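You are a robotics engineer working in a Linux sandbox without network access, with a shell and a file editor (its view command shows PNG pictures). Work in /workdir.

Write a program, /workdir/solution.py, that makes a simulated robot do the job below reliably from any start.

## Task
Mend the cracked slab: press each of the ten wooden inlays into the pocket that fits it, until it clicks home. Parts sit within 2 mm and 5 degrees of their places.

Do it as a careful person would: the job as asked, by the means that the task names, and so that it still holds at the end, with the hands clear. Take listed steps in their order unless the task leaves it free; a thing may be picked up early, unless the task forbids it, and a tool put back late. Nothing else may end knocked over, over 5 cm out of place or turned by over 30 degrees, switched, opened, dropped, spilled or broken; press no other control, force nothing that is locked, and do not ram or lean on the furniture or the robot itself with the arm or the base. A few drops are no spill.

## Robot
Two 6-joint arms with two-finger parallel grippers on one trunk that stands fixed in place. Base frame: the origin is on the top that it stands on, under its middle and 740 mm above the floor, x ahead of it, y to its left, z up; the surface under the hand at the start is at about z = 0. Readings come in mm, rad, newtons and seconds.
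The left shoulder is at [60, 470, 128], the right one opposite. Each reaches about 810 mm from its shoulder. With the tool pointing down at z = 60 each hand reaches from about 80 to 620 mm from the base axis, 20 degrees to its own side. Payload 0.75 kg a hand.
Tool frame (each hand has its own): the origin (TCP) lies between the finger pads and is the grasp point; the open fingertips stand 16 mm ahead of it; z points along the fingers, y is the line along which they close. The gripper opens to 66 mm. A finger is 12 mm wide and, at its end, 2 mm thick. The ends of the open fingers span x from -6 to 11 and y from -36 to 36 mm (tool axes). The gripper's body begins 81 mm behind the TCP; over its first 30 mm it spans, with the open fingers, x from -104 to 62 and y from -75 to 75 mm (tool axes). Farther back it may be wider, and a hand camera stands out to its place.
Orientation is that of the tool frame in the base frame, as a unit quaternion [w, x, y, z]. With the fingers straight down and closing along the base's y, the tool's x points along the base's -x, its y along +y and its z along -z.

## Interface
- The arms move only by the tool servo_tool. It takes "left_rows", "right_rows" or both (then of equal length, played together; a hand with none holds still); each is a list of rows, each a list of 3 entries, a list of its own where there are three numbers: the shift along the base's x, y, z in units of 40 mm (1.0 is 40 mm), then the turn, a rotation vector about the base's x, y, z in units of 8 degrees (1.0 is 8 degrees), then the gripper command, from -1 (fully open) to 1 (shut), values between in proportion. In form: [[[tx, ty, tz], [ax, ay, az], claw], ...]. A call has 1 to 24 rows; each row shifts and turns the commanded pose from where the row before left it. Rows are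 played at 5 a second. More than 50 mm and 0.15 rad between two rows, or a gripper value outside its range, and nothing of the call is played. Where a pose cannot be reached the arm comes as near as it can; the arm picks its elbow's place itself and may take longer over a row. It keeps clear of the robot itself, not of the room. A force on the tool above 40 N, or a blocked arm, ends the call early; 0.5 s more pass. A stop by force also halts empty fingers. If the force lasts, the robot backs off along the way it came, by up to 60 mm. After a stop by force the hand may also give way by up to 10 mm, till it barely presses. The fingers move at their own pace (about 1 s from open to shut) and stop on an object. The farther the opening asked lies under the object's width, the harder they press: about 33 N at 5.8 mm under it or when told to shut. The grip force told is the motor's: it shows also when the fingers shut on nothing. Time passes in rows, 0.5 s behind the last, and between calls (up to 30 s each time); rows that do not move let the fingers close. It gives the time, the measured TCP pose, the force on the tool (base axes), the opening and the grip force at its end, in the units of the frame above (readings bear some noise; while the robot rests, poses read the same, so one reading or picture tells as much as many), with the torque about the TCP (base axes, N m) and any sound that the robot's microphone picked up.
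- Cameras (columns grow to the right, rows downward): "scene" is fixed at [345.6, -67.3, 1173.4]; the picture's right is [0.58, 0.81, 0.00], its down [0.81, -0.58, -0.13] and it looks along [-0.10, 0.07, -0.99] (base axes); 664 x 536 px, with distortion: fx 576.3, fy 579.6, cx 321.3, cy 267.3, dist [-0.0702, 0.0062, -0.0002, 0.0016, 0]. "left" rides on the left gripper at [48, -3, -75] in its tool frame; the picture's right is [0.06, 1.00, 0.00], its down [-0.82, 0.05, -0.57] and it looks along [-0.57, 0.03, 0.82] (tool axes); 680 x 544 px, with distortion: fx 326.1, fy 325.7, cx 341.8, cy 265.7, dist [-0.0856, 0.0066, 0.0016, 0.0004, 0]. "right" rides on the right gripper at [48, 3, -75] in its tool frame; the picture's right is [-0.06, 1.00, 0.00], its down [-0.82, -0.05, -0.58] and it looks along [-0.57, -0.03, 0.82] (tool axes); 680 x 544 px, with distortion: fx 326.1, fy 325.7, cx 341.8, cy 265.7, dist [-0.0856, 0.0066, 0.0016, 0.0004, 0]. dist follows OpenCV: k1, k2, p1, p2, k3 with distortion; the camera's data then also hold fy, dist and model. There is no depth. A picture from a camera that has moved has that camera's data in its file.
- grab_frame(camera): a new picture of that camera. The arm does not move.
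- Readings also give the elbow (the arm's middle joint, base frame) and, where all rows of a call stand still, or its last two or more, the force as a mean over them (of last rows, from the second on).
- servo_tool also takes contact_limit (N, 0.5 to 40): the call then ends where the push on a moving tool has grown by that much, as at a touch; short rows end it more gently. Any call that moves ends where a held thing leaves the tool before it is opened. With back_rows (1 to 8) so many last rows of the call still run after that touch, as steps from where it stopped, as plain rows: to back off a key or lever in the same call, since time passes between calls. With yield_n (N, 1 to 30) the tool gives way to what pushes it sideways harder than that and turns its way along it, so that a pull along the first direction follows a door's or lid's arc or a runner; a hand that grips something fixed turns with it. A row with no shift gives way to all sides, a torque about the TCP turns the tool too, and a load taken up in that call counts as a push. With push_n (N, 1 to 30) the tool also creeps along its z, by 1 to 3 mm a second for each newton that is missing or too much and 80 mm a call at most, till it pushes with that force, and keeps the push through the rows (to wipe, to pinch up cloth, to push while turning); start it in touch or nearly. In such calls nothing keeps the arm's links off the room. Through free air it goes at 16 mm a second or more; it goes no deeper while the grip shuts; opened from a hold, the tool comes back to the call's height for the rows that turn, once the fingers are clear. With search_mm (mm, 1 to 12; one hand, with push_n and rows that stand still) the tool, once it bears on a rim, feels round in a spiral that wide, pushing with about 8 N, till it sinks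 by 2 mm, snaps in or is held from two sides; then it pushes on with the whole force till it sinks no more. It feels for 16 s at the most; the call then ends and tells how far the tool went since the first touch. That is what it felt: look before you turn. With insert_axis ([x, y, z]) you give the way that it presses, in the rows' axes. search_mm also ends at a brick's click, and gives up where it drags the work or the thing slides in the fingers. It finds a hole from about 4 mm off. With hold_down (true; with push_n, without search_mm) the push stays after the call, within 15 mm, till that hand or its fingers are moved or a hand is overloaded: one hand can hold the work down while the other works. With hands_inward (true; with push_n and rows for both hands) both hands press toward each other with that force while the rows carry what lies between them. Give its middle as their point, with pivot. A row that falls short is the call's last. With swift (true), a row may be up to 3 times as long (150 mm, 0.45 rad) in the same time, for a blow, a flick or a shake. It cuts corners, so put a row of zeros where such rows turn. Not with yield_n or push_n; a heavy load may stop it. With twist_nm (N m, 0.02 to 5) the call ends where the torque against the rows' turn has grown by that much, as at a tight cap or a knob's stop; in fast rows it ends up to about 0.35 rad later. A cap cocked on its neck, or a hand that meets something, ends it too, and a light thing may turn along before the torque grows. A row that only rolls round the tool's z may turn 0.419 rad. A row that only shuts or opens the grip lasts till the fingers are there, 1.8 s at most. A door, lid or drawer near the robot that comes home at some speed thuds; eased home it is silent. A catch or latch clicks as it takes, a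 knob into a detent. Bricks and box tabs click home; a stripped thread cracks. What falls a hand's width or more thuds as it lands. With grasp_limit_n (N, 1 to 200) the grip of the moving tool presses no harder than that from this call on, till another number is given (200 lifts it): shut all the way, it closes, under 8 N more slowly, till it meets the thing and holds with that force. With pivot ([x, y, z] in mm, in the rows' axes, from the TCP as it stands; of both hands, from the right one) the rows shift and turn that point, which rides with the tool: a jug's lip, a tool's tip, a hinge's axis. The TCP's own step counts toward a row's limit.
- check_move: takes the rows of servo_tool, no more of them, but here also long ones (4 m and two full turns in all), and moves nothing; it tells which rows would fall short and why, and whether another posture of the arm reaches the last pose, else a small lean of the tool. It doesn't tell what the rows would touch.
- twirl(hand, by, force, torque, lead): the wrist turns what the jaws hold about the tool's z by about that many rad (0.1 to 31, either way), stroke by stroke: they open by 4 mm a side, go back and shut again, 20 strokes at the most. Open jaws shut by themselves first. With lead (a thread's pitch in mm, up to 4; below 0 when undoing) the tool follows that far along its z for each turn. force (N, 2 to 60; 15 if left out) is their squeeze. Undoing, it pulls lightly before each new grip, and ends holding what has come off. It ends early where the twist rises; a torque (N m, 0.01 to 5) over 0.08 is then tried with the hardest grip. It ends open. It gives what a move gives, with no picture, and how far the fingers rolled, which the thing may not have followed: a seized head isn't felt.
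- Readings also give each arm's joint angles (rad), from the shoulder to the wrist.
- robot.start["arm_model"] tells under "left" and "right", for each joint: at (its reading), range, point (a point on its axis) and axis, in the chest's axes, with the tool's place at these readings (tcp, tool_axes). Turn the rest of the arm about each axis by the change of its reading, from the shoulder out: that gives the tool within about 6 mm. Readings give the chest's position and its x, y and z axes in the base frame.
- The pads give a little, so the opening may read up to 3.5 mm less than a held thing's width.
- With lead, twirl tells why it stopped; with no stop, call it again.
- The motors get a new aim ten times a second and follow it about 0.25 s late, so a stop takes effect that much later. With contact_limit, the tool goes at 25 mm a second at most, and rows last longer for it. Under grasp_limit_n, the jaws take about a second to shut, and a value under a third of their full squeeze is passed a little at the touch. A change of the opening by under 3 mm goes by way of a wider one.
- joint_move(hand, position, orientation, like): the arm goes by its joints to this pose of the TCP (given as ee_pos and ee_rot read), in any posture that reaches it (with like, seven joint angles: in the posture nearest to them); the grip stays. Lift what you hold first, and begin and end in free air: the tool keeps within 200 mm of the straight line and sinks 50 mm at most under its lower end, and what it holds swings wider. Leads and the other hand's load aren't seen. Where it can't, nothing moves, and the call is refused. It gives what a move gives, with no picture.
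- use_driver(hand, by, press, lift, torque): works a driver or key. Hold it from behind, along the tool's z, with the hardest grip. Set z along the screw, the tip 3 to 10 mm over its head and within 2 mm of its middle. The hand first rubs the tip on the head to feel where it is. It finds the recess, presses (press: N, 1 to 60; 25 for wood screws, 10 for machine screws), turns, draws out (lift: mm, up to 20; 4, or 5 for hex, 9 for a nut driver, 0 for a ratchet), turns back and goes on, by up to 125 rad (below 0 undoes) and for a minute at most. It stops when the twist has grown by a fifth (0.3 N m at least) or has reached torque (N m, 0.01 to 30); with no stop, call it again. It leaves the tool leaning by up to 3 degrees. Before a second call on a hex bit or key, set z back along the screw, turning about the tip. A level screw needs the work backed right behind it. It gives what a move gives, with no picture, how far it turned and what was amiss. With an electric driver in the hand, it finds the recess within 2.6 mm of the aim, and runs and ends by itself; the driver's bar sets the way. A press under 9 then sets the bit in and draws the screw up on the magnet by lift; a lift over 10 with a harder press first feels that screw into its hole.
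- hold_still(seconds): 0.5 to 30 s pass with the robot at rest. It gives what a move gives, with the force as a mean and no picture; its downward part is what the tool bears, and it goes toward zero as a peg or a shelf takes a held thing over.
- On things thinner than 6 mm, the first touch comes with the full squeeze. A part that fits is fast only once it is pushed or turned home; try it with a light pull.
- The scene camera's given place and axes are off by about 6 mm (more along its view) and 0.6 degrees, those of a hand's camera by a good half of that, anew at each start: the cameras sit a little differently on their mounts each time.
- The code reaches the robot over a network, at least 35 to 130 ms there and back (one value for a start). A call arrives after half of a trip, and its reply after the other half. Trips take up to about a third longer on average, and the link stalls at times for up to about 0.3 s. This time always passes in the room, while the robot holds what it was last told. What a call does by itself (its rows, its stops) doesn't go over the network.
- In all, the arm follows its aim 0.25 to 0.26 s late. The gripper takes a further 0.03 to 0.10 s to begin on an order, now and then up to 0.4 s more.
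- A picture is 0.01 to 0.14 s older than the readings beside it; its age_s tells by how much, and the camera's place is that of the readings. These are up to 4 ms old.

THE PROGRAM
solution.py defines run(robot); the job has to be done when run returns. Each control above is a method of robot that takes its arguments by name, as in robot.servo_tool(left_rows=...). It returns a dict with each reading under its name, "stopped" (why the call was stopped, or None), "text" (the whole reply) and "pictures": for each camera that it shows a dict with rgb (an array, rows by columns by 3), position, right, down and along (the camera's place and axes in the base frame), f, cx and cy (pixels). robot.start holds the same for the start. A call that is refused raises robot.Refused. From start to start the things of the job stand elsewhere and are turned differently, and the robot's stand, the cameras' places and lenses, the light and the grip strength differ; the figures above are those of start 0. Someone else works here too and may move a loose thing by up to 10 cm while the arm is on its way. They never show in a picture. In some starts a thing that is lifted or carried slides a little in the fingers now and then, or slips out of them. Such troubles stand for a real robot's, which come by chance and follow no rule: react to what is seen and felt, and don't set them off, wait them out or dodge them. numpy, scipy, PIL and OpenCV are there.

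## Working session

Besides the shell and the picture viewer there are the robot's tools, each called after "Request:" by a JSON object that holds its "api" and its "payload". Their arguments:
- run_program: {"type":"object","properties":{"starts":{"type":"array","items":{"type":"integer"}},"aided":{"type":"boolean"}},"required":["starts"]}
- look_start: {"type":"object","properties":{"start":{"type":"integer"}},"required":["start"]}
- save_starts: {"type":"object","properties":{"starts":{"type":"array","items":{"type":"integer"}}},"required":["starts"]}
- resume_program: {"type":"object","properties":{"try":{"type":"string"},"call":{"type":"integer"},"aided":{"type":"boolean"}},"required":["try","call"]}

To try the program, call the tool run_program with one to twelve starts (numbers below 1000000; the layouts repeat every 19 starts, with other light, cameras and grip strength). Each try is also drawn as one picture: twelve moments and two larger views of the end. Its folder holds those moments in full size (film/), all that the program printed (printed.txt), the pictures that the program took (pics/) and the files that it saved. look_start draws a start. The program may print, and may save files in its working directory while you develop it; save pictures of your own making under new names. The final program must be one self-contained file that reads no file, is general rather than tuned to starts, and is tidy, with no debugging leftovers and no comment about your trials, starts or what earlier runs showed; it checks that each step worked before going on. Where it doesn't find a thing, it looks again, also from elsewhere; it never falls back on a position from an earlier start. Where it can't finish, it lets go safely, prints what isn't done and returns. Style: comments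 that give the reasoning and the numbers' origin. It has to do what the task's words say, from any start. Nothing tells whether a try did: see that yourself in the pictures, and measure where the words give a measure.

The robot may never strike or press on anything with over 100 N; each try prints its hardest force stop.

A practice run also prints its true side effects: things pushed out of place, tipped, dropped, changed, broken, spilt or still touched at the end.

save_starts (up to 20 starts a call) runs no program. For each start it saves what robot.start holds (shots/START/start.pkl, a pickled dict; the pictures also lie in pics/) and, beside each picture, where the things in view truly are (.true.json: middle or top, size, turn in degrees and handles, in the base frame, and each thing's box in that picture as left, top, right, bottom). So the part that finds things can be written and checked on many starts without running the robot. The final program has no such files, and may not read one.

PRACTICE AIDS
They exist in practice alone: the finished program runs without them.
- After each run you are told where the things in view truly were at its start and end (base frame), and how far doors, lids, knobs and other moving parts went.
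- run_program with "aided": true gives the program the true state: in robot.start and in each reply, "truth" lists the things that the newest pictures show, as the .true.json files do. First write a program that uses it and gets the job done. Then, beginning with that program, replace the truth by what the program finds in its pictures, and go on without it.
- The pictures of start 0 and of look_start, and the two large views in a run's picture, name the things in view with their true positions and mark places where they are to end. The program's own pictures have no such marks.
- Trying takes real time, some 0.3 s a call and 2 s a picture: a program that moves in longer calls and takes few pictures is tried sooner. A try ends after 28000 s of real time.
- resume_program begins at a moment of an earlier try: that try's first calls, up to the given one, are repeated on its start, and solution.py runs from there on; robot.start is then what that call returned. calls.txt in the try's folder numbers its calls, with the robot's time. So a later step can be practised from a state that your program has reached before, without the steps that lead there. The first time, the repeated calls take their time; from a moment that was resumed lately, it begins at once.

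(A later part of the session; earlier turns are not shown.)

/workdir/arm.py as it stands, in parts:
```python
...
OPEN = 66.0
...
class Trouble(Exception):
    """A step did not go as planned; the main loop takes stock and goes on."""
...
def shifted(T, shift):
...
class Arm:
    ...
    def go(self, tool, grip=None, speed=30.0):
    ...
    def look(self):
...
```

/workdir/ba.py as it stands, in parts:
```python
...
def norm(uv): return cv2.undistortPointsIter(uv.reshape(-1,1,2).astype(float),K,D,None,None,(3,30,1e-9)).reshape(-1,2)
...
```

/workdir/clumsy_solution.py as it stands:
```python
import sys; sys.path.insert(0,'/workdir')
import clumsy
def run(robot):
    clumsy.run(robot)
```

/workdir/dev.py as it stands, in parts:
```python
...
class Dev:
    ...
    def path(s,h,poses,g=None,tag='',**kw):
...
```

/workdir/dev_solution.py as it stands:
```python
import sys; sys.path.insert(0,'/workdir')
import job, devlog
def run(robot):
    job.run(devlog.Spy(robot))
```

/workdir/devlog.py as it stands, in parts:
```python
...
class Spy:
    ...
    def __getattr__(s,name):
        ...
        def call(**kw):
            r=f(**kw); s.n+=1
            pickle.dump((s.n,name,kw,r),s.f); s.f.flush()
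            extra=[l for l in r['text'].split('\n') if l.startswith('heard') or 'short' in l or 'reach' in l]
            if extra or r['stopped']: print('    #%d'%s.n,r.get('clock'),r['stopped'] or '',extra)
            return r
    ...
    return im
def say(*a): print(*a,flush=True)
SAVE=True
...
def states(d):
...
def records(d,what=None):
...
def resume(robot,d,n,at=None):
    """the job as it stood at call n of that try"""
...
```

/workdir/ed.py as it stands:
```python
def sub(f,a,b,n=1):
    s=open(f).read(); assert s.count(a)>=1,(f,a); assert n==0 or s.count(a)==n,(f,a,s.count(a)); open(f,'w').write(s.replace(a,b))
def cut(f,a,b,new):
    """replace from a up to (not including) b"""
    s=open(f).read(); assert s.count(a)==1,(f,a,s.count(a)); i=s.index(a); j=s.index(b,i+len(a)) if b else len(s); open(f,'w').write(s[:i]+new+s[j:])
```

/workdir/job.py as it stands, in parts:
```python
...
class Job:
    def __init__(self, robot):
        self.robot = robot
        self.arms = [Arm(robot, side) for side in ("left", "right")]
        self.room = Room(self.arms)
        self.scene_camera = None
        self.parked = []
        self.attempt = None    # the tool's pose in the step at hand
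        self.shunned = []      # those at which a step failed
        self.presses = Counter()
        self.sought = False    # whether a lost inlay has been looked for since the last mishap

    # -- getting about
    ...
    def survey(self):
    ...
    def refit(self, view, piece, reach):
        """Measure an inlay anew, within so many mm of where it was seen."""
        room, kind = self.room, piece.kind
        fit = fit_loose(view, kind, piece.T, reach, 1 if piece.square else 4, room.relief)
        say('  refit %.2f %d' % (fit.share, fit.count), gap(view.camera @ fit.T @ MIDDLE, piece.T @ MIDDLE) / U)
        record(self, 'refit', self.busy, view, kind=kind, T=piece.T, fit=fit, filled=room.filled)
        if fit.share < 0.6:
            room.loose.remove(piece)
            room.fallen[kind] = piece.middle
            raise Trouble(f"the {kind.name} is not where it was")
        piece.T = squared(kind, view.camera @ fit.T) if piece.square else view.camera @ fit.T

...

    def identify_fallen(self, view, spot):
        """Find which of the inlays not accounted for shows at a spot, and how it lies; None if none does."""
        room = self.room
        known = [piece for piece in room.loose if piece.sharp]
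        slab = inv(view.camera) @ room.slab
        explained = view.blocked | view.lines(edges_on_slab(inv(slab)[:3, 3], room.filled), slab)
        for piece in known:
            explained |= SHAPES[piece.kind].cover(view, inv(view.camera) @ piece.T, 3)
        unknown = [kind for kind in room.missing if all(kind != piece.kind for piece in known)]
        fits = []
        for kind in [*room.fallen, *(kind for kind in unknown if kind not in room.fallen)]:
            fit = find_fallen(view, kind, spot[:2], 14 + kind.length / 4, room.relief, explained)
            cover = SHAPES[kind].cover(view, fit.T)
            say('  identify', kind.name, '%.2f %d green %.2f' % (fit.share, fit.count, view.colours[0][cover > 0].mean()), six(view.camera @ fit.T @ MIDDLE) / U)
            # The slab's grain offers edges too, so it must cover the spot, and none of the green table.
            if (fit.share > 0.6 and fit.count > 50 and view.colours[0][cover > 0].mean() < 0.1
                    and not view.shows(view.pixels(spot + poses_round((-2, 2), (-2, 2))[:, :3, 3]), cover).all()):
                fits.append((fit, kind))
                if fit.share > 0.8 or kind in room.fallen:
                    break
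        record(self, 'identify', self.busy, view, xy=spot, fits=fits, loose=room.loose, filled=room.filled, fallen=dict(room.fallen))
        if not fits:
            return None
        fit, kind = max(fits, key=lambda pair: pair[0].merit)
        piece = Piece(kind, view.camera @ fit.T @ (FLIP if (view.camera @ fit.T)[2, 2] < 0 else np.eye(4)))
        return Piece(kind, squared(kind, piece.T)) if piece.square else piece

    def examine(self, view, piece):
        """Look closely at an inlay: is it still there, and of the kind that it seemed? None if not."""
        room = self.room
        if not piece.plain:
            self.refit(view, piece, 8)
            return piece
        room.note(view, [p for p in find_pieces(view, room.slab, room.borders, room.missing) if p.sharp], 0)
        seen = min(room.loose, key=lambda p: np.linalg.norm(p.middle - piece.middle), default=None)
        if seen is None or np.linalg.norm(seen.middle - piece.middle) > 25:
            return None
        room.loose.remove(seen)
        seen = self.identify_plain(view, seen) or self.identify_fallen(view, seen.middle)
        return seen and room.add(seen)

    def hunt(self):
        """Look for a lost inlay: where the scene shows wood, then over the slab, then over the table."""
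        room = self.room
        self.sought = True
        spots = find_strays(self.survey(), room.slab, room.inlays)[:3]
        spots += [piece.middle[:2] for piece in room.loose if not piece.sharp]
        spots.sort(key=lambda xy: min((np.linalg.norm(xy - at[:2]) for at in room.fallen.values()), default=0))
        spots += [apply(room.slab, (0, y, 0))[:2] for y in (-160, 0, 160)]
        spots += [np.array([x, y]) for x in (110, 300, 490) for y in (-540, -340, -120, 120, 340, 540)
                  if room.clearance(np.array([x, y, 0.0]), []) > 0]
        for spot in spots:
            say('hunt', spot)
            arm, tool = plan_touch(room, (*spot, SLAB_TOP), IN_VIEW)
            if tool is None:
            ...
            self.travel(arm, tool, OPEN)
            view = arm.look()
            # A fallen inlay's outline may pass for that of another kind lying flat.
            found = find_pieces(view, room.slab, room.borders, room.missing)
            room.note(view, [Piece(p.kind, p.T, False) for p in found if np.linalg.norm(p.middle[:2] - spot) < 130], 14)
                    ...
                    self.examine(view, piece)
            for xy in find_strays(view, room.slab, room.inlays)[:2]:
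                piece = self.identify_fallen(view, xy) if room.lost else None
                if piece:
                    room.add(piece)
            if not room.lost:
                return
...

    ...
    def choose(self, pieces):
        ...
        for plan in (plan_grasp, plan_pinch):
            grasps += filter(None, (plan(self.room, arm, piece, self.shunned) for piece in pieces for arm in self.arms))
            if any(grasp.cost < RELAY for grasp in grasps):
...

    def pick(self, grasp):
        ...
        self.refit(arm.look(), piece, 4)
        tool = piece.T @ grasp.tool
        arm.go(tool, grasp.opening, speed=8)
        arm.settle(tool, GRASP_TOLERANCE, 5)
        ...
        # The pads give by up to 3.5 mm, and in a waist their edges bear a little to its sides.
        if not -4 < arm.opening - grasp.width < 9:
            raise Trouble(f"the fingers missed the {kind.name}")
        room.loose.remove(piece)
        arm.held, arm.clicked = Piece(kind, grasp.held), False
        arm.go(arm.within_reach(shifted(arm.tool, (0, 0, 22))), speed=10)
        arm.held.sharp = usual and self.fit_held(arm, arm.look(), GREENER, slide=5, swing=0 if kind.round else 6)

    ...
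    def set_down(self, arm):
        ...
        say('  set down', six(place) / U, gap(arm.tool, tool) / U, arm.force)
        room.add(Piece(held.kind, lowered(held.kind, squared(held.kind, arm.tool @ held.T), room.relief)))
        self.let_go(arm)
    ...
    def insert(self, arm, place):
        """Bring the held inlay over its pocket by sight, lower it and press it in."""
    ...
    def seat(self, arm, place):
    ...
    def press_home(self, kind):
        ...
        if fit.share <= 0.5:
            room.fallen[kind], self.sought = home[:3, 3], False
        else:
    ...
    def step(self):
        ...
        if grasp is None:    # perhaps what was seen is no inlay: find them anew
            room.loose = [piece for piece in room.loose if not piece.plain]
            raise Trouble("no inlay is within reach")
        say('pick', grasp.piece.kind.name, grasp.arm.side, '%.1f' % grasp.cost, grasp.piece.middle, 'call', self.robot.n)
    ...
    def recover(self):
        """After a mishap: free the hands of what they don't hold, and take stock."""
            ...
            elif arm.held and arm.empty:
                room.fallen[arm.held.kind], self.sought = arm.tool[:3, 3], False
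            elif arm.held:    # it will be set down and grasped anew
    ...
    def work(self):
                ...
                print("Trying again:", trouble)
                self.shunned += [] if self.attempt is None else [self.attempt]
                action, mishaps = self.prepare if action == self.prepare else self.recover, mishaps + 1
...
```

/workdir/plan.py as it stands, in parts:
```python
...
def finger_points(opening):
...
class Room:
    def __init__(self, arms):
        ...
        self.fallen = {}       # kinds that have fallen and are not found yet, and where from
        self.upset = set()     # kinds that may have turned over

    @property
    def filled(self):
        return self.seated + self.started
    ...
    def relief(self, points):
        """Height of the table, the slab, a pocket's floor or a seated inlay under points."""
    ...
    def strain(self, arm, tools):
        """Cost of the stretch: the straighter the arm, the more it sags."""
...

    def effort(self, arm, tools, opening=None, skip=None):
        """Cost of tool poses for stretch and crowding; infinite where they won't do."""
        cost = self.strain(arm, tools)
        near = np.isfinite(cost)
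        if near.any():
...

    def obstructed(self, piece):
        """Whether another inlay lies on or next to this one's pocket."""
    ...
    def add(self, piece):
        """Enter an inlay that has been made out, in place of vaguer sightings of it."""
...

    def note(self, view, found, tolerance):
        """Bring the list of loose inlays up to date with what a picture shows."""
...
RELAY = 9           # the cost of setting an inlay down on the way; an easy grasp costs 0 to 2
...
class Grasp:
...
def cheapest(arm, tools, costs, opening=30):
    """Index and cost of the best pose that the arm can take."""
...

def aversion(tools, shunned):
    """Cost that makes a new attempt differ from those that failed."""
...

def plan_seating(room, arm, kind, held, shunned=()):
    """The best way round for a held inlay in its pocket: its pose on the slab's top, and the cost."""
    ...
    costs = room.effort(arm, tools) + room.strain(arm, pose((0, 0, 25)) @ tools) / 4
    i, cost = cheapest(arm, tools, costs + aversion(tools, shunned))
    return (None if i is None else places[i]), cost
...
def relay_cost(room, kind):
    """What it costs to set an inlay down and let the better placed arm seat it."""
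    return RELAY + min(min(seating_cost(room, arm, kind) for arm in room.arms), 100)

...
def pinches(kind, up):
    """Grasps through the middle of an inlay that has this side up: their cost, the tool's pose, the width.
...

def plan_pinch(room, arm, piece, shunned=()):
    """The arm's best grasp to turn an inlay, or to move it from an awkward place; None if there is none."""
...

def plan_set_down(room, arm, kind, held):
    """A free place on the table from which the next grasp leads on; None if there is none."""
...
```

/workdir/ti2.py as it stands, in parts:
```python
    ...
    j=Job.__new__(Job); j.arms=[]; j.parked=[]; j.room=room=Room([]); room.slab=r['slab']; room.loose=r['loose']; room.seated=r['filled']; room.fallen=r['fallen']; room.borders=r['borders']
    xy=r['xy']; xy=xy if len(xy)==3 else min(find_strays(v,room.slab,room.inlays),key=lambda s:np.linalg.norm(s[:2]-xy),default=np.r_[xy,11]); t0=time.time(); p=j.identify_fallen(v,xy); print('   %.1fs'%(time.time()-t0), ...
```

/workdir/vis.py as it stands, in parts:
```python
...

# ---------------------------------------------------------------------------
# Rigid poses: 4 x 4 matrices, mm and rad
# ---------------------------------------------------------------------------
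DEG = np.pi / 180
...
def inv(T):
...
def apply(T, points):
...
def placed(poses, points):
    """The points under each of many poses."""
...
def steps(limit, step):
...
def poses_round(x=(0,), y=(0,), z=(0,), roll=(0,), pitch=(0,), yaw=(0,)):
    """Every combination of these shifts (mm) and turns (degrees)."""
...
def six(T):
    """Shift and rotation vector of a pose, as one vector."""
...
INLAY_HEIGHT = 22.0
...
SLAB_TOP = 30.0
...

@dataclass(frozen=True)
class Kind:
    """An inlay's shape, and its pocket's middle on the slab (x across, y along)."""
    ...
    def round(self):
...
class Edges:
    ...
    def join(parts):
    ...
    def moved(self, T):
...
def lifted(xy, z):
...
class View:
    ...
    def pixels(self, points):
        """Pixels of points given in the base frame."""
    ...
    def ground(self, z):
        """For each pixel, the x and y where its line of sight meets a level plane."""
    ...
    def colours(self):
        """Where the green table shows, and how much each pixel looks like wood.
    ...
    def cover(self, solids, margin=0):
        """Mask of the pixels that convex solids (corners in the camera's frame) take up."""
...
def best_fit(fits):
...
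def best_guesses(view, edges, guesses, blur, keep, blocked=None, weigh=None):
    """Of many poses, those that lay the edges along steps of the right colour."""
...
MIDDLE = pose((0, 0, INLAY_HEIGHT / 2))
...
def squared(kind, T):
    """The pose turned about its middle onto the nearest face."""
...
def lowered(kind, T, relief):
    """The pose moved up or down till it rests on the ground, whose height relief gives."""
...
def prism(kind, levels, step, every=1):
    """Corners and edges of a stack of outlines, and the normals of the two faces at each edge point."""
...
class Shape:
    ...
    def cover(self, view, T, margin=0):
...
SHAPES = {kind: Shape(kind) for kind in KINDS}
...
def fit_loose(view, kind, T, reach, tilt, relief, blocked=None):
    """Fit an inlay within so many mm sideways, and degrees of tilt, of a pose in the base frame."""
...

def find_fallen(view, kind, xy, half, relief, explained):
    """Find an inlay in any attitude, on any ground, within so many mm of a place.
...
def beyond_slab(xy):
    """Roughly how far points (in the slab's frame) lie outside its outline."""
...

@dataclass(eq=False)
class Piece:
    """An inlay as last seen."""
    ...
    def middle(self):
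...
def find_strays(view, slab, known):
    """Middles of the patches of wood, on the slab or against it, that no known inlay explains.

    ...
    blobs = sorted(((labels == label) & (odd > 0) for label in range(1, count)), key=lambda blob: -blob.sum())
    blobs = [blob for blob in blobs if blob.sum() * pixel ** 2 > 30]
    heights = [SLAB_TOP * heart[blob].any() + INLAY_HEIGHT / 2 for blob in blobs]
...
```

View /workdir/v/a.png

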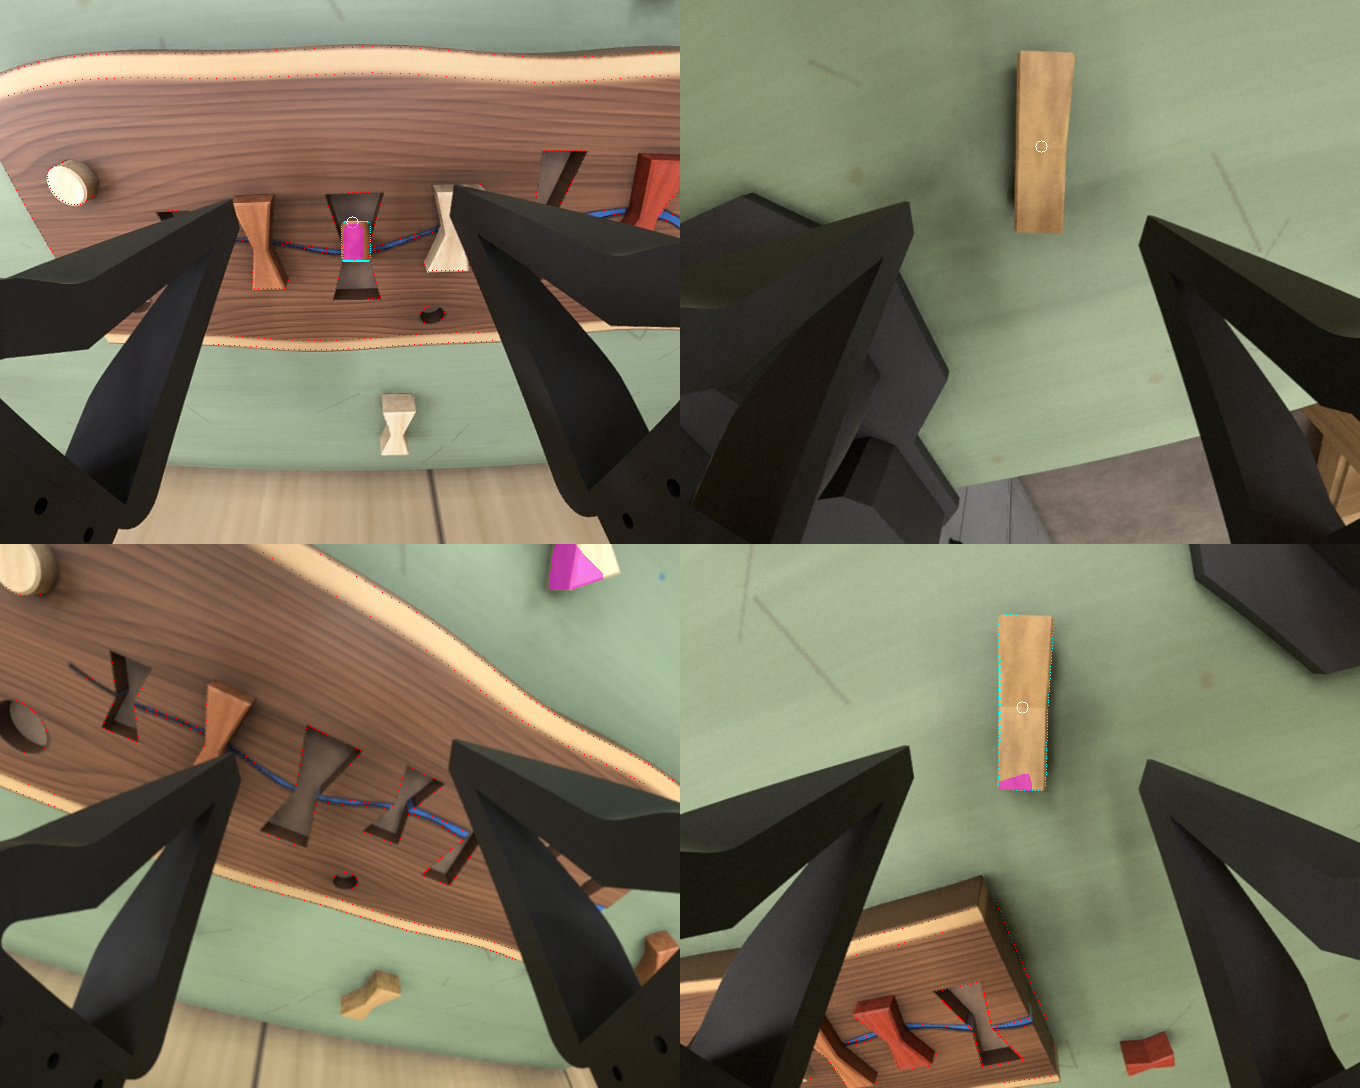

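```bash
cd /workdir; cat > /tmp/p3.py <<'EOF'
import sys; sys.path.insert(0,'/workdir')
from ed import *
cut('vis.py','def find_fallen(','''# ---------------------------------------------------------------------------
# Finding the slab and''','''def covered(kind, middles, patch):
    """For each pose of an inlay's middle, the share of a patch's points that show within the box round it.

    Poses and points are given in the camera's frame.
    """
    eyes, rays = -middles[:, None, :3, 3] @ middles[:, :3, :3], patch @ middles[:, :3, :3] + 1e-9
    half = np.array([kind.length, kind.width, INLAY_HEIGHT]) / 2 + 2
    a, b = (-half - eyes) / rays, (half - eyes) / rays
    return (np.minimum(a, b).max(2) < np.maximum(a, b).min(2)).mean(1)


def find_fallen(view, kind, patch, relief, explained):
    """Find an inlay that shows at a patch of points, in any attitude and on any ground; None if it doesn't.

    relief gives the height of the ground under points, and the mask 'explained' covers
    the edges of known things. Each guess is lowered till it rests on the ground; the
    best ones are varied and tried again.
    """
    _, edges, faces = prism(kind, [(-0.4, 0.4), (-0.4, INLAY_HEIGHT - 0.4)], 5.0, 4 if kind.round else 1)
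    edges = edges.moved(inv(MIDDLE))
    edges.mix = 0 * edges.mix
    is_corner = (faces[:, 0] * faces[:, 1]).sum(1) < 0.5
    (x, y, _), patch = patch.mean(0), apply(inv(view.camera), patch)

    def weigh(poses):
        eyes = -np.einsum("nji,nj->ni", poses[:, :3, :3], poses[:, :3, 3])
        facing = np.einsum("pfk,npk->npf", faces, eyes[:, None] - edges.at) > 0
        return (facing[..., 0] != facing[..., 1]) + 0.5 * (facing.all(2) & is_corner)

    def best(poses, blur, keep):
        points = placed(poses, edges.at)
        poses[:, 2, 3] += (relief(points) - points[..., 2]).max(1)
        poses = inv(view.camera) @ poses
        share = covered(kind, poses, patch)
        return view.camera @ best_guesses(view, edges, poses[share >= 0.8 * share.max()], blur, keep, explained, weigh)

    def plausible(fit):
        # The slab's grain offers edges too. But an inlay covers the patch, hides the table and doesn't float.
        T = view.camera @ fit.T
        return (fit.count > 50 and covered(kind, (fit.T @ MIDDLE)[None], patch)[0] > 0.6
                and view.colours[0][SHAPES[kind].cover(view, fit.T) > 0].mean() < 0.1
                and T[2, 3] - lowered(kind, T, relief)[2, 3] < 7)

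    # Upright, on its side or on its end, and turned in steps that move its ends by 5 mm.
    ticks, yaws = steps(14 + kind.length / 4, 3), np.arange(0, 180, 600 / max(kind.length, 40))
    attitudes = [(0, 0, yaw) for yaw in yaws[:1 if kind.round else None]] + [(90, 0, yaw) for yaw in yaws]
    attitudes += [] if kind.round else [(0, 90, yaw) for yaw in range(0, 180, 20)]
    resting = [best(poses_round(x + ticks, y + ticks, yaw=(yaw,)) @ poses_round(roll=(roll,), pitch=(pitch,)), 3.5, 4)
               for roll, pitch, yaw in attitudes]
    poses = best(np.concatenate(resting), 3.5, 100)
    random = np.random.default_rng(0)
    for mm, degrees, blur, keep in ((3, 16, 3.5, 80), (2, 8, 2.5, 40), (1, 4, 2, 8)):
        varied = np.repeat(poses, 9000 // len(poses), 0)
        turns = random.normal(0, degrees * DEG, (len(varied), 3)) * random.integers(0, 2, (len(varied), 3))
        varied[:, :3, :3] = varied[:, :3, :3] @ Rotation.from_rotvec(turns).as_matrix()
        varied[:, :2, 3] += random.normal(0, mm, (len(varied), 2))
        poses = best(np.concatenate([poses, varied]), blur, keep)

    # One picture tells a tilt poorly, so the inlay rests on a face unless a tilt fits clearly better.
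    free = [fit_loose(view, kind, T @ inv(MIDDLE), 0, 8, relief, explained) for T in poses]
    starts = [view.camera @ best_fit(free).T] + [T @ inv(MIDDLE) for T in (*poses, *(group[0] for group in resting))]
    square = [fit_loose(view, kind, lowered(kind, squared(kind, T), relief), 0, 1, relief, explained) for T in starts]
    ranked = sorted(free + square, key=lambda fit: -fit.merit * (1.25 if fit in square else 1))
    return next(filter(plausible, ranked), None)


''')
sub('vis.py','''@dataclass
class Fit:''','''@dataclass(eq=False)
class Fit:''')
sub('vis.py','''"""Middles of the patches of wood, on the slab''','''"""The patches of wood (some points of each), on the slab''')
cut('vis.py','''    blobs = [blob for blob in blobs if blob.sum() * pixel''',None,'''    return [view.ground(z, blob)[::blob.sum() // 15 + 1] for blob in blobs if blob.sum() * pixel ** 2 > 30
            for z in [SLAB_TOP * heart[blob].any() + INLAY_HEIGHT / 2]]
''')
s=open('vis.py').read(); i=s.index("    return [view.ground(z, blob)")
open('vis.py','w').write(s[:i]+'''    patches = []
    for blob in blobs:
        if blob.sum() * pixel ** 2 > 30:
            z = SLAB_TOP * heart[blob].any() + INLAY_HEIGHT / 2
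            patches.append(lifted(view.ground(z)[blob][::blob.sum() // 30 + 1], z))
    return patches
''')
cut('job.py','''    def identify_fallen(''','''        known = [''','''    def identify_fallen(self, view, patch):
        """Find which of the inlays not accounted for shows at a patch of points, and how it lies; None if none does."""
        room = self.room
''')
cut('job.py','''            fit = find_fallen(view, kind, spot''','''                fits.append((fit, kind))''','''            fit = find_fallen(view, kind, patch, room.relief, explained)
            say('  identify', kind.name, *(('%.2f %d' % (fit.share, fit.count), six(view.camera @ fit.T @ MIDDLE) / U) if fit else ()))
            if fit and fit.share > 0.7:
''')
sub('job.py',"view, xy=spot, fits","view, patch=patch, xy=patch.mean(0), fits")
sub('job.py',"self.identify_fallen(view, seen.middle)","self.identify_fallen(view, seen.middle[None])")
EOF
python /tmp/p3.py; python - <<'EOF'
s=open('/workdir/ti2.py').read()
i=s.index("    xy=r['xy']; xy="); j=s.index("t0=time.time()")
s=s[:i]+"    xy=r['xy'][:2]; xy=r['patch'] if 'patch' in r else next((p for p in find_strays(v,room.slab,room.inlays) if np.linalg.norm(p.mean(0)[:2]-xy)<3),np.r_[xy,11][None]); "+s[j:]
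open('/workdir/ti2.py','w').write(s)
EOF
(python ti2.py 023_start115 023_start120 023_start117 2>&1 | cut -c1-200) > /tmp/o1 & python ti2.py 023_start114  > /tmp/o2 2>&1; wait; cat /tmp/o1 /tmp/o2 | cut -c1-200 | sed 's/| was.*//' | cut -c1-120
```

```text
023_start115 47 xy [281.2 150.8] ([30.0, 72.0, 22.0], [288.0, 137.0, 41.0], -179.0, 0) 
  identify butterfly 72 0.99 187 [274.5 150.3  41.   -1.3  -1.4  91.9]
   4.2s   => ('butterfly 72', array([274.5, 150.3,  41. ]), np.True_)
023_start115 55 xy [301.7 155.2] ([30.0, 72.0, 22.0], [288.0, 137.0, 41.0], -179.0, 0) 
  identify butterfly 72 0.98 174 [276.7 150.8  41.8   2.4   2.   92.3]
   4.0s   => ('butterfly 72', array([276.7, 150.8,  41.8]), np.True_)
023_start115 72 xy [281.8 165.8] ([30.0, 72.0, 22.0], [289.0, 153.0, 42.0], -140.0, 84) 
  identify butterfly 72 0.95 177 [274.4 165.8  43.8  61.9  65.5  89.5]
   4.2s   => ('butterfly 72', array([274.4, 165.8,  43.8]), np.False_)
023_start115 72 xy [249.9  49.8] ([30.0, 72.0, 22.0], [289.0, 153.0, 42.0], -140.0, 84) 
  identify butterfly 72 0.77 117 [236.4  65.2  39.8  71.3  66.   65.8]
   4.7s   => ('butterfly 72', array([236.4,  65.2,  39.8]), np.True_)
023_start120 140 xy [ 329.8 -116.4] ([16.0, 16.0, 22.0], [322.0, -128.0, 30.0], 164.0, 50) 
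  identify round 16 0.96 85 [ 334.  -115.7   36.1   41.9   29.9   90.3]
   2.2s   => ('round 16', array([ 334. , -115.7,   36.1]), np.False_)
023_start120 252 xy [222.2 -33.9] ([19.0, 40.0, 22.0], [208.0, -51.0, 10.0], -106.0, 90) 
  identify butterfly 40 1.00 161 [222.1 -36.8  10.   89.3   4.1   4.7]
   3.0s   => ('butterfly 40', array([222.1, -36.8,  10. ]), np.True_)
023_start117 90 xy [313.4 -84.4] ([27.0, 64.0, 22.0], [312.0, -87.0, 41.0], 103.0, 0) 
  identify butterfly 64 0.96 198 [312.2 -83.4  39.9  -0.4  -1.   12.3]
   3.7s   => ('butterfly 64', array([312.2, -83.4,  39.9]), np.True_)
023_start117 231 xy [388.5 -26.2] ([20.0, 56.0, 22.0], [397.0, -40.0, 40.0], -154.0, 90) 
  identify butterfly 56 0.99 176 [397.1 -37.9  39.7  54.8  89.7  88.5]
   3.0s   => ('butterfly 56', array([397.1, -37.9,  39.7]), np.True_)
023_start117 330 xy [ 536.6 -259.3] ([16.0, 16.0, 22.0], [540.0, -259.0, 8.0], 101.0, 90) 
  identify round 16 0.98 122 [ 538.9 -259.2    6.9   64.4   78.3   76.4]
   2.3s   => ('round 16', array([ 538.9, -259.2,    6.9]), np.True_)
023_start117 382 xy [ 535.6 -259.3] ([16.0, 16.0, 22.0], [540.0, -259.0, 8.0], 101.0, 90) 
  identify round 16 1.00 146 [ 536.6 -258.8    8.8   65.1   76.8   77.6]
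   1.8s   => ('round 16', array([ 536.6, -258.8,    8.8]), np.True_)
023_start114 88 xy [393.1 -85.4] ([30.0, 30.0, 22.0], [380.0, -93.0, 41.0], -18.0, 0) 
  identify round 30 0.97 116 [391.  -85.1  41.2  -0.   -1.4  10.8]
   1.9s   => ('round 30', array([391. , -85.1,  41.2]), np.True_)
023_start114 102 xy [393.5 -78.9] ([30.0, 30.0, 22.0], [380.0, -93.0, 41.0], -18.0, 0) 
  identify round 30 0.97 116 [392.6 -84.8  40.4   0.2  -1.   22.2]
   1.8s   => ('round 30', array([392.6, -84.8,  40.4]), np.True_)
023_start114 104 xy [188.4  41.9] ([24.0, 48.0, 22.0], [163.0, 23.0, 11.0], 138.0, 0) 
  identify round 30
  identify butterfly 72
  identify butterfly 48 1.00 68 [174.3  31.5  12.2   0.8   0.4  47.8]
   10.4s   => ('butterfly 48', array([174.3,  31.5,  12.2]), np.True_)
023_start114 115 xy [ 507.2 -165.8] ([16.0, 16.0, 22.0], [523.0, -78.0, 11.0], -71.0, 0) 
  identify round 30 0.74 69 [ 481.  -147.    11.5   -1.5   -0.2  -16.4]
   2.0s   => ('round 30', array([ 481. , -147. ,   11.5]), np.True_)
023_start114 136 xy [389.9 -89.8] ([30.0, 30.0, 22.0], [380.0, -93.0, 41.0], -18.0, 0) 
  identify round 30 0.93 85 [390.7 -85.1  39.6   0.7   0.6 -21.6]
   2.4s   => ('round 30', array([390.7, -85.1,  39.6]), np.True_)
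023_start114 220 xy [309.9  42.1] ([27.0, 64.0, 22.0], [299.0, 37.0, 41.0], 109.0, 0) 
  identify butterfly 64 0.89 187 [311.7  44.6  39.8  -1.1  -1.3  18.8]
   4.1s   => ('butterfly 64', array([311.7,  44.6,  39.8]), np.True_)
023_start114 302 xy [154.7 279.6] ([30.0, 72.0, 22.0], [135.0, 273.0, 15.0], 159.0, 90) 
  identify butterfly 72 0.99 270 [147.1 280.8  15.9  19.4 115.9 118.5]
   5.5s   => ('butterfly 72', array([147.1, 280.8,  15.9]), np.True_)
023_start114 302 xy [186.2 265.8] ([30.0, 72.0, 22.0], [135.0, 273.0, 15.0], 159.0, 90) 
  identify butterfly 72 0.99 270 [147.1 280.8  15.9  19.4 115.9 118.5]
   5.5s   => ('butterfly 72', array([147.1, 280.8,  15.9]), np.True_)
023_start114 318 xy [185.8 268.1] ([30.0, 72.0, 22.0], [135.0, 273.0, 15.0], 159.0, 90) 
  identify butterfly 72 0.94 254 [147.8 281.1  15.1  91.3 -15.8 -14.5]
   4.5s   => ('butterfly 72', array([147.8, 281.1,  15.1]), np.True_)
023_start114 321 xy [139.8 281.2] ([30.0, 72.0, 22.0], [135.0, 273.0, 15.0], 159.0, 90) 
  identify butterfly 72 0.94 225 [146.7 279.9  15.2  19.  118.  116.1]
   4.8s   => ('butterfly 72', array([146.7, 279.9,  15.2]), np.True_)
023_start114 321 xy [179.4 268.1] ([30.0, 72.0, 22.0], [135.0, 273.0, 15.0], 159.0, 90) 
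  identify butterfly 72 0.94 225 [146.7 279.9  15.2  19.  118.  116.1]
   4.5s   => ('butterfly 72', array([146.7, 279.9,  15.2]), np.True_)
023_start114 382 xy [147.4 280.1] ([30.0, 72.0, 22.0], [135.0, 273.0, 15.0], 159.0, 90) 
  identify butterfly 72
   2.3s   => None
023_start114 390 xy [147.7 280.6] ([30.0, 72.0, 22.0], [135.0, 273.0, 15.0], 159.0, 90) 
  identify butterfly 72 0.99 202 [147.1 280.9  16.   89.6 -14.4 -15.3]
   4.4s   => ('butterfly 72', array([147.1, 280.9,  16. ]), np.True_)
023_start114 512 xy [281.4 104.9] ([19.0, 40.0, 22.0], [266.0, 97.0, 41.0], -56.0, 0) 
  identify butterfly 40 0.97 139 [277.7 104.8  40.7  -0.7  -1.1  33.7]
   2.4s   => ('butterfly 40', array([277.7, 104.8,  40.7]), np.True_)
```

```bash
cd /workdir; cat > /tmp/t2.py <<'EOF'
import sys,glob; sys.path.insert(0,'/workdir')
from devlog import *
from job import *
ims=[]; N=0
for d in sorted(glob.glob('runs/02[23]*')):
  for r in records(d,['refit','identify','proud']):
    v=r['view']; known=[Piece(k,r['slab']@seat(k)) for k in r['filled']]
    b=beyond_slab((v.ground(SLAB_TOP)-r['slab'][:2,3])@r['slab'][:2,:2]); heart=(b<-23)&(v.blocked==0)
    if heart.sum()<8000: continue
    N+=1
    for p in find_strays(v,r['slab'],known):
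        if p[0,2]<30: continue
        pixel=(v.camera[2,3]-30)/v.focal[0]; sm=cv2.GaussianBlur(v.rgb,(0,0),1/pixel)+4; rel=sm/np.median(sm[heart],0); px=v.pixels(p).round().astype(int); val=rel[px[:,1],px[:,0]]
        c=px.mean(0).astype(int); s=val@(2,0,-1)
        print(len(ims),d[5:],r['n'],r['what'],p.mean(0)[:2].round(),'p80 %.2f'%np.percentile(s,80),'rgb %.2f %.2f %.2f'%tuple(np.median(val,0)))
        im=np.pad(v.rgb[...,::-1].astype('u1'),((60,60),(60,60),(0,0)))[c[1]:c[1]+120,c[0]:c[0]+120].copy(); cv2.putText(im,str(len(ims)),(2,12),0,.45,(255,255,255),1); ims.append(im)
print(N)
while len(ims)%12: ims.append(ims[0]*0)
cv2.imwrite('v/a.png',np.vstack([np.hstack(ims[i:i+12]) for i in range(0,len(ims),12)]))
EOF
python /tmp/t2.py | awk '{print $1,$2,$3,$(NF-4),$(NF-2),$(NF-1),$NF}' | column -c 200
```

```text
bash: column: command not found
awk: cmd. line:1: (FILENAME=- FNR=43) fatal: attempt to access field -3
```

View /workdir/v/a.png

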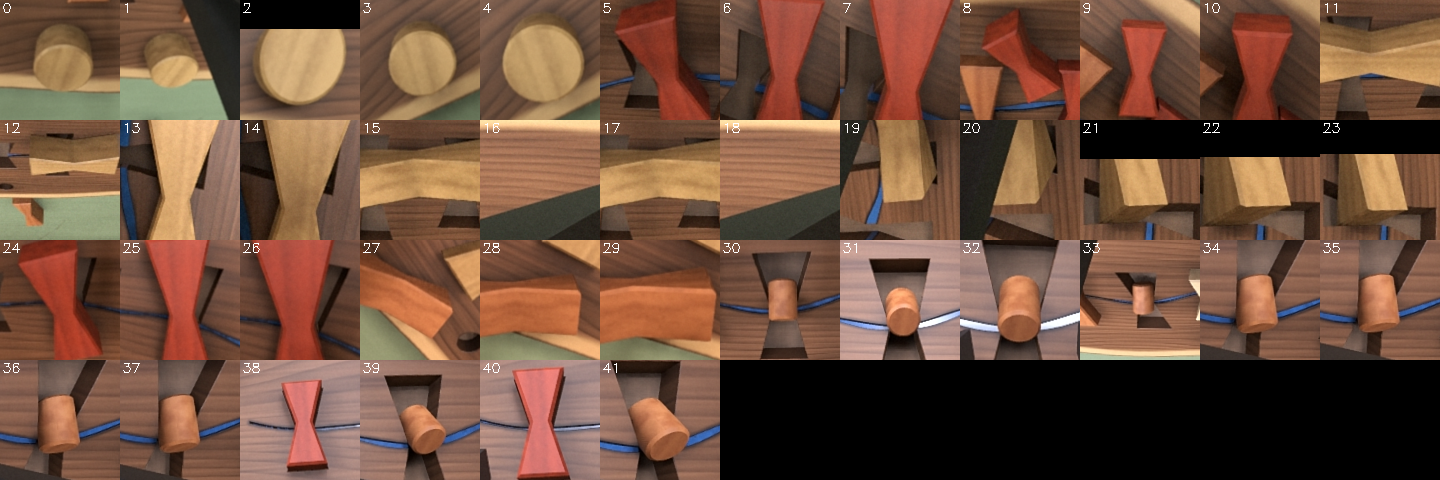

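```bash
cd /workdir; python /tmp/t2.py | sed -E 's/^([0-9]+) .* p80 (.*)$/\1: \2/' | paste - - - - 
```

```text
0: 1.62 rgb 1.38 1.45 1.18	1: 1.76 rgb 1.69 1.89 1.68	2: 1.70 rgb 1.57 1.70 1.48	3: 1.71 rgb 1.47 1.55 1.26
4: 1.68 rgb 1.43 1.52 1.23	5: 1.93 rgb 1.22 0.77 0.77	6: 1.85 rgb 1.38 0.91 0.95	7: 1.85 rgb 1.40 0.93 0.97
8: 2.17 rgb 1.36 0.85 0.83	9: 2.06 rgb 1.45 0.93 0.93	10: 2.06 rgb 1.34 0.83 0.80	11: 1.71 rgb 1.55 1.69 1.50
12: 1.54 rgb 1.50 1.64 1.54	13: 1.78 rgb 1.67 1.83 1.60	14: 1.75 rgb 1.55 1.66 1.42	15: 1.76 rgb 1.62 1.78 1.54
16: 1.43 rgb 1.44 1.45 1.46	17: 1.76 rgb 1.62 1.78 1.54	18: 1.43 rgb 1.44 1.45 1.46	19: 1.54 rgb 1.43 1.54 1.35
20: 1.45 rgb 1.41 1.57 1.40	21: 1.82 rgb 1.73 1.93 1.68	22: 1.78 rgb 1.71 1.90 1.66	23: 1.76 rgb 1.71 1.91 1.67
24: 1.81 rgb 1.22 0.72 0.67	25: 1.82 rgb 1.27 0.79 0.77	26: 1.77 rgb 1.26 0.81 0.80	27: 2.06 rgb 1.51 1.28 1.02
28: 1.87 rgb 1.40 1.19 0.96	29: 1.92 rgb 1.41 1.19 0.97	30: 1.57 rgb 1.30 1.20 1.11	31: 1.82 rgb 1.26 1.07 0.81
32: 1.94 rgb 1.33 1.07 0.79	33: 1.60 rgb 1.53 1.52 1.52	34: 1.77 rgb 1.36 1.22 1.05	35: 1.78 rgb 1.35 1.23 1.04
36: 1.79 rgb 1.37 1.22 1.04	37: 1.80 rgb 1.38 1.23 1.05	38: 1.69 rgb 1.31 0.95 0.99	39: 1.83 rgb 1.29 1.07 0.84
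40: 1.67 rgb 1.31 0.96 1.00	41: 1.78 rgb 1.29 1.11 0.85	98	
```

```bash
cd /workdir; cat > /tmp/p4.py <<'EOF'
import sys,re; sys.path.insert(0,'/workdir')
from ed import *
# shunned lives in the room
cut('plan.py','def aversion(','def plan_seating','')
sub('plan.py','''        self.upset = set()     # kinds that may have turned over
''','''        self.upset = set()     # kinds that may have turned over
        self.relays = Counter()    # how often each kind has been set down
        self.shunned = []      # the tool's poses in steps that failed
''')
sub('plan.py','''    def effort(self, arm, tools, opening=None, skip=None):
        """Cost of tool poses for stretch and crowding; infinite where they won't do."""
        cost = self.strain(arm, tools)
''','''    def aversion(self, tools):
        """Cost that makes a new attempt differ from those that failed."""
        cost = np.zeros(len(tools))
        for failed in self.shunned:
            near = np.linalg.norm(tools[:, :3, 3] - failed[:3, 3], axis=1) < 40
            cost += 6 * near * np.exp(-((tools[:, :3, :3] - failed[:3, :3]) ** 2).sum((1, 2)) / 0.15)
        return cost

    def effort(self, arm, tools, opening=None, skip=None):
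        """Cost of tool poses for stretch, earlier failures and crowding; infinite where they won't do."""
        cost = self.strain(arm, tools) + self.aversion(tools)
''')
sub('plan.py','''    def obstructed(self, piece):''','''    def above_ground(self, tool, opening):
        """The tool, raised as far as its fingertips need to stay off the table or the slab."""
        tips = apply(tool, finger_points(opening)[:16])
        ground = SLAB_TOP * (beyond_slab(apply(inv(self.slab), tips)) < -3)
        return shifted(tool, (0, 0, max((ground + 1.5 - tips[:, 2]).max(), 0)))

    def obstructed(self, piece):''')
s=open('plan.py').read()
s=s.replace(', shunned=()','').replace(' + aversion(tools, shunned)','')
open('plan.py','w').write(s)
sub('plan.py','''    """What it costs to set an inlay down and let the better placed arm seat it."""
    return RELAY + min(''','''    """What it costs to set an inlay down and let the better placed arm seat it; more each time."""
    return RELAY * (1 + room.relays[kind] / 2) + min(''')
cut('plan.py','def plan_pinch(','def plan_set_down','''def plan_pinch(room, arm, piece):
    """The arm's best grasp to turn an inlay, or to move it from an awkward place; None if there is none."""
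    grasps, relay = [], relay_cost(room, piece.kind)
    for cost, tool, width in pinches(piece.kind, piece.T[2, :3]):
        opening = min(width + 22, OPEN)
        tools = room.above_ground(piece.T @ tool, opening)[None]
        held = inv(tools[0]) @ piece.T
        # Of one that lies in a pocket, the pads may not reach the widest part.
        x, y, z = (apply(held, SHAPES[piece.kind].edges.at) - TIP).T
        between_pads = y[(np.abs(x) < 5) & (z < -2)]
        i, effort = cheapest(arm, tools, room.effort(arm, tools, opening, piece), opening)
        if i is not None and len(between_pads):
            cost += (tools[0, 2, 3] - (piece.T @ tool)[2, 3]) + 15 * max(width - 1 - np.ptp(between_pads), 0)
            grasps.append(Grasp(3 + cost + effort + relay, arm, piece, tool, inv(tool), opening, width, False))
    return min(grasps, key=lambda grasp: grasp.cost, default=None)


''')
s=open('job.py').read()
s=s.replace(', self.shunned)',')').replace('''        self.shunned = []      # those at which a step failed
''','').replace('self.shunned +=','self.room.shunned +=')
open('job.py','w').write(s)
sub('job.py','''        tool = piece.T @ grasp.tool
        arm.go(tool, grasp.opening, speed=8)''','''        tool = room.above_ground(piece.T @ grasp.tool, grasp.opening)
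        arm.go(tool, grasp.opening, speed=8)''')
sub('job.py','''        if not -4 < arm.opening - grasp.width < 9:
            raise Trouble(f"the fingers missed the {kind.name}")
        room.loose.remove(piece)
        arm.held, arm.clicked = Piece(kind, grasp.held), False
''','''        if not -4 < arm.opening - grasp.width < 9:
            room.lose(piece)
            raise Trouble(f"the fingers missed the {kind.name}")
        room.loose.remove(piece)
        arm.held, arm.clicked = Piece(kind, inv(tool) @ piece.T @ grasp.tool @ grasp.held), False
''')
sub('job.py','''            room.loose.remove(piece)
            room.fallen[kind] = piece.middle
''','''            room.lose(piece)
''')
sub('plan.py','''    def note(self, view''','''    def lose(self, piece):
        """Take note that an inlay has to be found anew."""
        self.loose = [other for other in self.loose if other is not piece]
        self.fallen[piece.kind], self.sought = piece.middle, False

    def note(self, view''')
sub('plan.py','''        self.upset = set() ''','''        self.sought = False    # whether they have been looked for since the last one fell
        self.upset = set() ''')
sub('job.py','''        self.sought = False    # whether a lost inlay has been looked for since the last mishap
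''','')
sub('job.py','''room.fallen[kind], self.sought = home[:3, 3], False''','''room.lose(Piece(kind, home))''')
sub('job.py','''room.fallen[arm.held.kind], self.sought = arm.tool[:3, 3], False''','''room.lose(Piece(arm.held.kind, arm.tool @ arm.held.T))''')
sub('job.py','self.sought','room.sought',0)
sub('job.py','''        spots = find_strays(self.survey(), room.slab, room.inlays)[:3]
''','''        spots = [patch.mean(0)[:2] for patch in find_strays(self.survey(), room.slab, room.inlays)[:3]]
''')
sub('job.py','''            for xy in find_strays(view, room.slab, room.inlays)[:2]:
                piece = self.identify_fallen(view, xy) if room.lost else None
                if piece:
                    room.add(piece)
''','''            for patch in find_strays(view, room.slab, room.inlays)[:3]:
                if room.lost and np.linalg.norm(patch.mean(0)[:2] - spot) < 130:
                    piece = self.identify_fallen(view, patch)
                    if piece:
                        room.add(piece)
''')
sub('job.py','''            view = arm.look()
            # A fallen inlay's outline''','''            view = arm.look()
            room.shunned.append(tool)    # another time, look from another side
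            # A fallen inlay's outline''')
sub('job.py','''            room.loose = [piece for piece in room.loose if not piece.plain]
''','''            room.loose, room.sought = [], False
''')
sub('job.py','''        room.add(Piece(held.kind, lowered(''','''        room.relays[held.kind] += 1
        room.add(Piece(held.kind, lowered(''')
EOF
python /tmp/p4.py; grep -n "shunned\|sought" job.py plan.py
```

```text
job.py:198:        room.sought = True
job.py:212:            room.shunned.append(tool)    # another time, look from another side
job.py:468:        if room.lost and not (room.sought and (room.loose or room.started)):
job.py:480:            room.loose, room.sought = [], False
job.py:515:                self.room.shunned += [] if self.attempt is None else [self.attempt]
plan.py:45:        self.sought = False    # whether they have been looked for since the last one fell
plan.py:48:        self.shunned = []      # the tool's poses in steps that failed
plan.py:102:        for failed in self.shunned:
plan.py:144:        self.fallen[piece.kind], self.sought = piece.middle, False
```

```bash
cd /workdir; python - <<'EOF'
from devlog import *
print(sorted(states('runs/023_start120'))[:30])
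EOF
cat > solution.py <<'EOF'
import sys; sys.path.insert(0,'/workdir')
import clumsy, devlog
from collections import Counter
def run(robot):
    job=devlog.resume(robot,'023_start120',140)
    r=job.room; r.shunned=[]; r.sought=True; r.relays=Counter(); job.to_drop=[]
    for i in range(4):
        try: job.step()
        except clumsy.Trouble as t: print('Trouble',t); job.recover()
EOF
```

```text
[0, 21, 32, 47, 56, 67, 71, 81, 91, 103, 116, 129, 132, 137, 140, 150, 156, 165, 179, 195, 198, 204, 207, 218, 229, 241, 244, 249, 252, 260]
```

Request:
{"api": "resume_program", "payload": {"try": "023_start120", "call": 140}}

```text
start 120: the program ran to its end; ended at 267 s after 35 calls; force stops 0; side effects: none; picture: runs/024_start120/film.png
truly, at the start (base frame, mm): butterfly inlay middle [559.0, -90.0, 11.0], turned 91.0 degrees; butterfly inlay middle [447.0, 230.0, 11.0], turned 106.0 degrees; butterfly inlay middle [162.0, 6.0, 11.0], turned 116.0 degrees; butterfly inlay middle [122.0, -171.0, 11.0], turned -11.0 degrees; butterfly inlay middle [412.0, 358.0, 11.0], turned 122.0 degrees; butterfly inlay middle [269.0, -468.0, 11.0], turned -121.0 degrees; butterfly inlay middle [344.0, 187.0, 11.0], turned 9.0 degrees; round inlay middle [133.0, 161.0, 11.0], turned -56.0 degrees; round inlay middle [307.0, -396.0, 11.0], turned -41.0 degrees; round inlay middle [513.0, -313.0, 11.0], turned 171.0 degrees; cracked slab middle [318.0, -100.0, 15.0], turned -90.0 degrees
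truly, at the end (base frame, mm): butterfly inlay middle [559.0, -90.0, 11.0], turned 91.0 degrees; butterfly inlay middle [307.0, 30.0, 29.0], turned 90.0 degrees; butterfly inlay middle [162.0, 6.0, 11.0], turned 116.0 degrees; butterfly inlay middle [315.0, -76.0, 29.0], turned -90.0 degrees; butterfly inlay middle [412.0, 358.0, 11.0], turned 122.0 degrees; butterfly inlay middle [321.0, -180.0, 29.0], turned -90.0 degrees; butterfly inlay middle [344.0, 187.0, 11.0], turned 9.0 degrees; round inlay middle [133.0, 161.0, 11.0], turned -56.0 degrees; round inlay middle [278.0, -276.0, 29.0], turned -38.0 degrees; round inlay middle [382.0, -78.0, 29.0], turned 82.0 degrees; cracked slab middle [318.0, -100.0, 15.0], turned -90.0 degrees
pick round 16 right 25.9 [ 336.5 -115.3   29.7] call 140
  refit 0.94 139 [-0.9  0.3 -2.6 -0.6 -1.5  0.8]
  refit 0.91 136 [ 0.  -0.1  1.8  0.1 -0.8 -0.2]
      settled 2 [ 0.5  0.2  0.2 -0.1  0.1 -0.3]
  shut 14.5 16
deliver round 16 1.1 8.9
  held 1.00 100 [-0.3 -1.1  1.  -7.   1.3  0. ]
      push 3 [ 177.  -107.4   26.5] [-1.3 -4.2  7. ] False
  set down [ 187.1 -109.5    0.     0.     0.   100. ] [0.1 2.7 0.1 0.1 0.  0. ] [-1.3 -4.2  7. ]
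pick round 16 right 0.0 [ 187.2 -106.7   11. ] call 155
  examine round 16 1.00 144 [ 0.2 -0.6  0.   0.4  0.1 -0. ]
  refit 1.00 144 [ 0.3 -0.1  0.5 -0.2 -1.1  0. ]
      settled 0 [ 0.8 -0.8  0.2 -0.2  0.   0.2]
  shut 14.2 16
  held 1.00 54 [ 2.1 -0.1  0.2 -0.1 -0.   0. ]
deliver round 16 0.0 14.3
  still 0.81 44
  held 0.81 44 [-0.   0.1  0.   0.   0.   0. ]
  slab 0.92 353 [-0.1  0.2 -0.7 -0.1  0.3 -0. ]
  still 0.96 52
  held 0.96 52 [0. 0. 0. 0. 0. 0.]
  slab 0.90 292 [ 0.2  0.  -0.5 -0.1  0.3 -0. ]
      settled 2 [-0.6  0.1 -0.5  0.5  0.9 -0.2]
  hover [ 0.3  1.   3.5  0.9 -0.5  0.2]
  down [ 1.4  0.6 -6.6  0.2  0.1  0.2] [-0.1  0.9  1.8]
    #171 262.0  ['heard: snap']
      push 12 [396.1 -67.9  46. ] [-0.5 -0.7 12.9] True
      push 2 [396.1 -68.   46. ] [-3.2 -2.9  1.2] True
```

```bash
cd /workdir; python - <<'EOF'
from ed import *
sub('devlog.py',"def say(*a): print(*a,flush=True)","""LOG=None
def say(*a): print(*a,flush=True,file=LOG)
def to_file():
    global LOG
    LOG=open('say.txt','w')
def both(*a): print(*a,flush=True); say(*a)""")
sub('devlog.py',"print('    #%d'","say('    #%d'")
sub('dev_solution.py',"    job.run(","    devlog.to_file(); job.print=devlog.both\n    job.run(")
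sub('clumsy_solution.py',"    clumsy.run(","    import job, devlog; devlog.to_file(); job.print=devlog.both\n    clumsy.run(")
EOF
cat > build.py <<'EOF'
"""joins the four parts into one file without the development lines"""
import re,ast,sys
out=[]
for f in ('vis','arm','plan','job'):
    for l in open(f+'.py').read().split('\n'):
        if re.match(r'from (vis|arm|plan|devlog) import',l) or l.rstrip().endswith('# dev') or re.match(r'\s*(say|record)\(',l): continue
        out.append(l)
    out.append('')
s=re.sub(r'\n{4,}','\n\n\n','\n'.join(out)).rstrip()+'\n'
ast.parse(s); open('final.py','w').write(s); print(s.count('\n'),'lines; longest',max(map(len,s.split('\n'))))
EOF
python build.py; cp dev_solution.py solution.py
```

```text
2139 lines; longest 126
```

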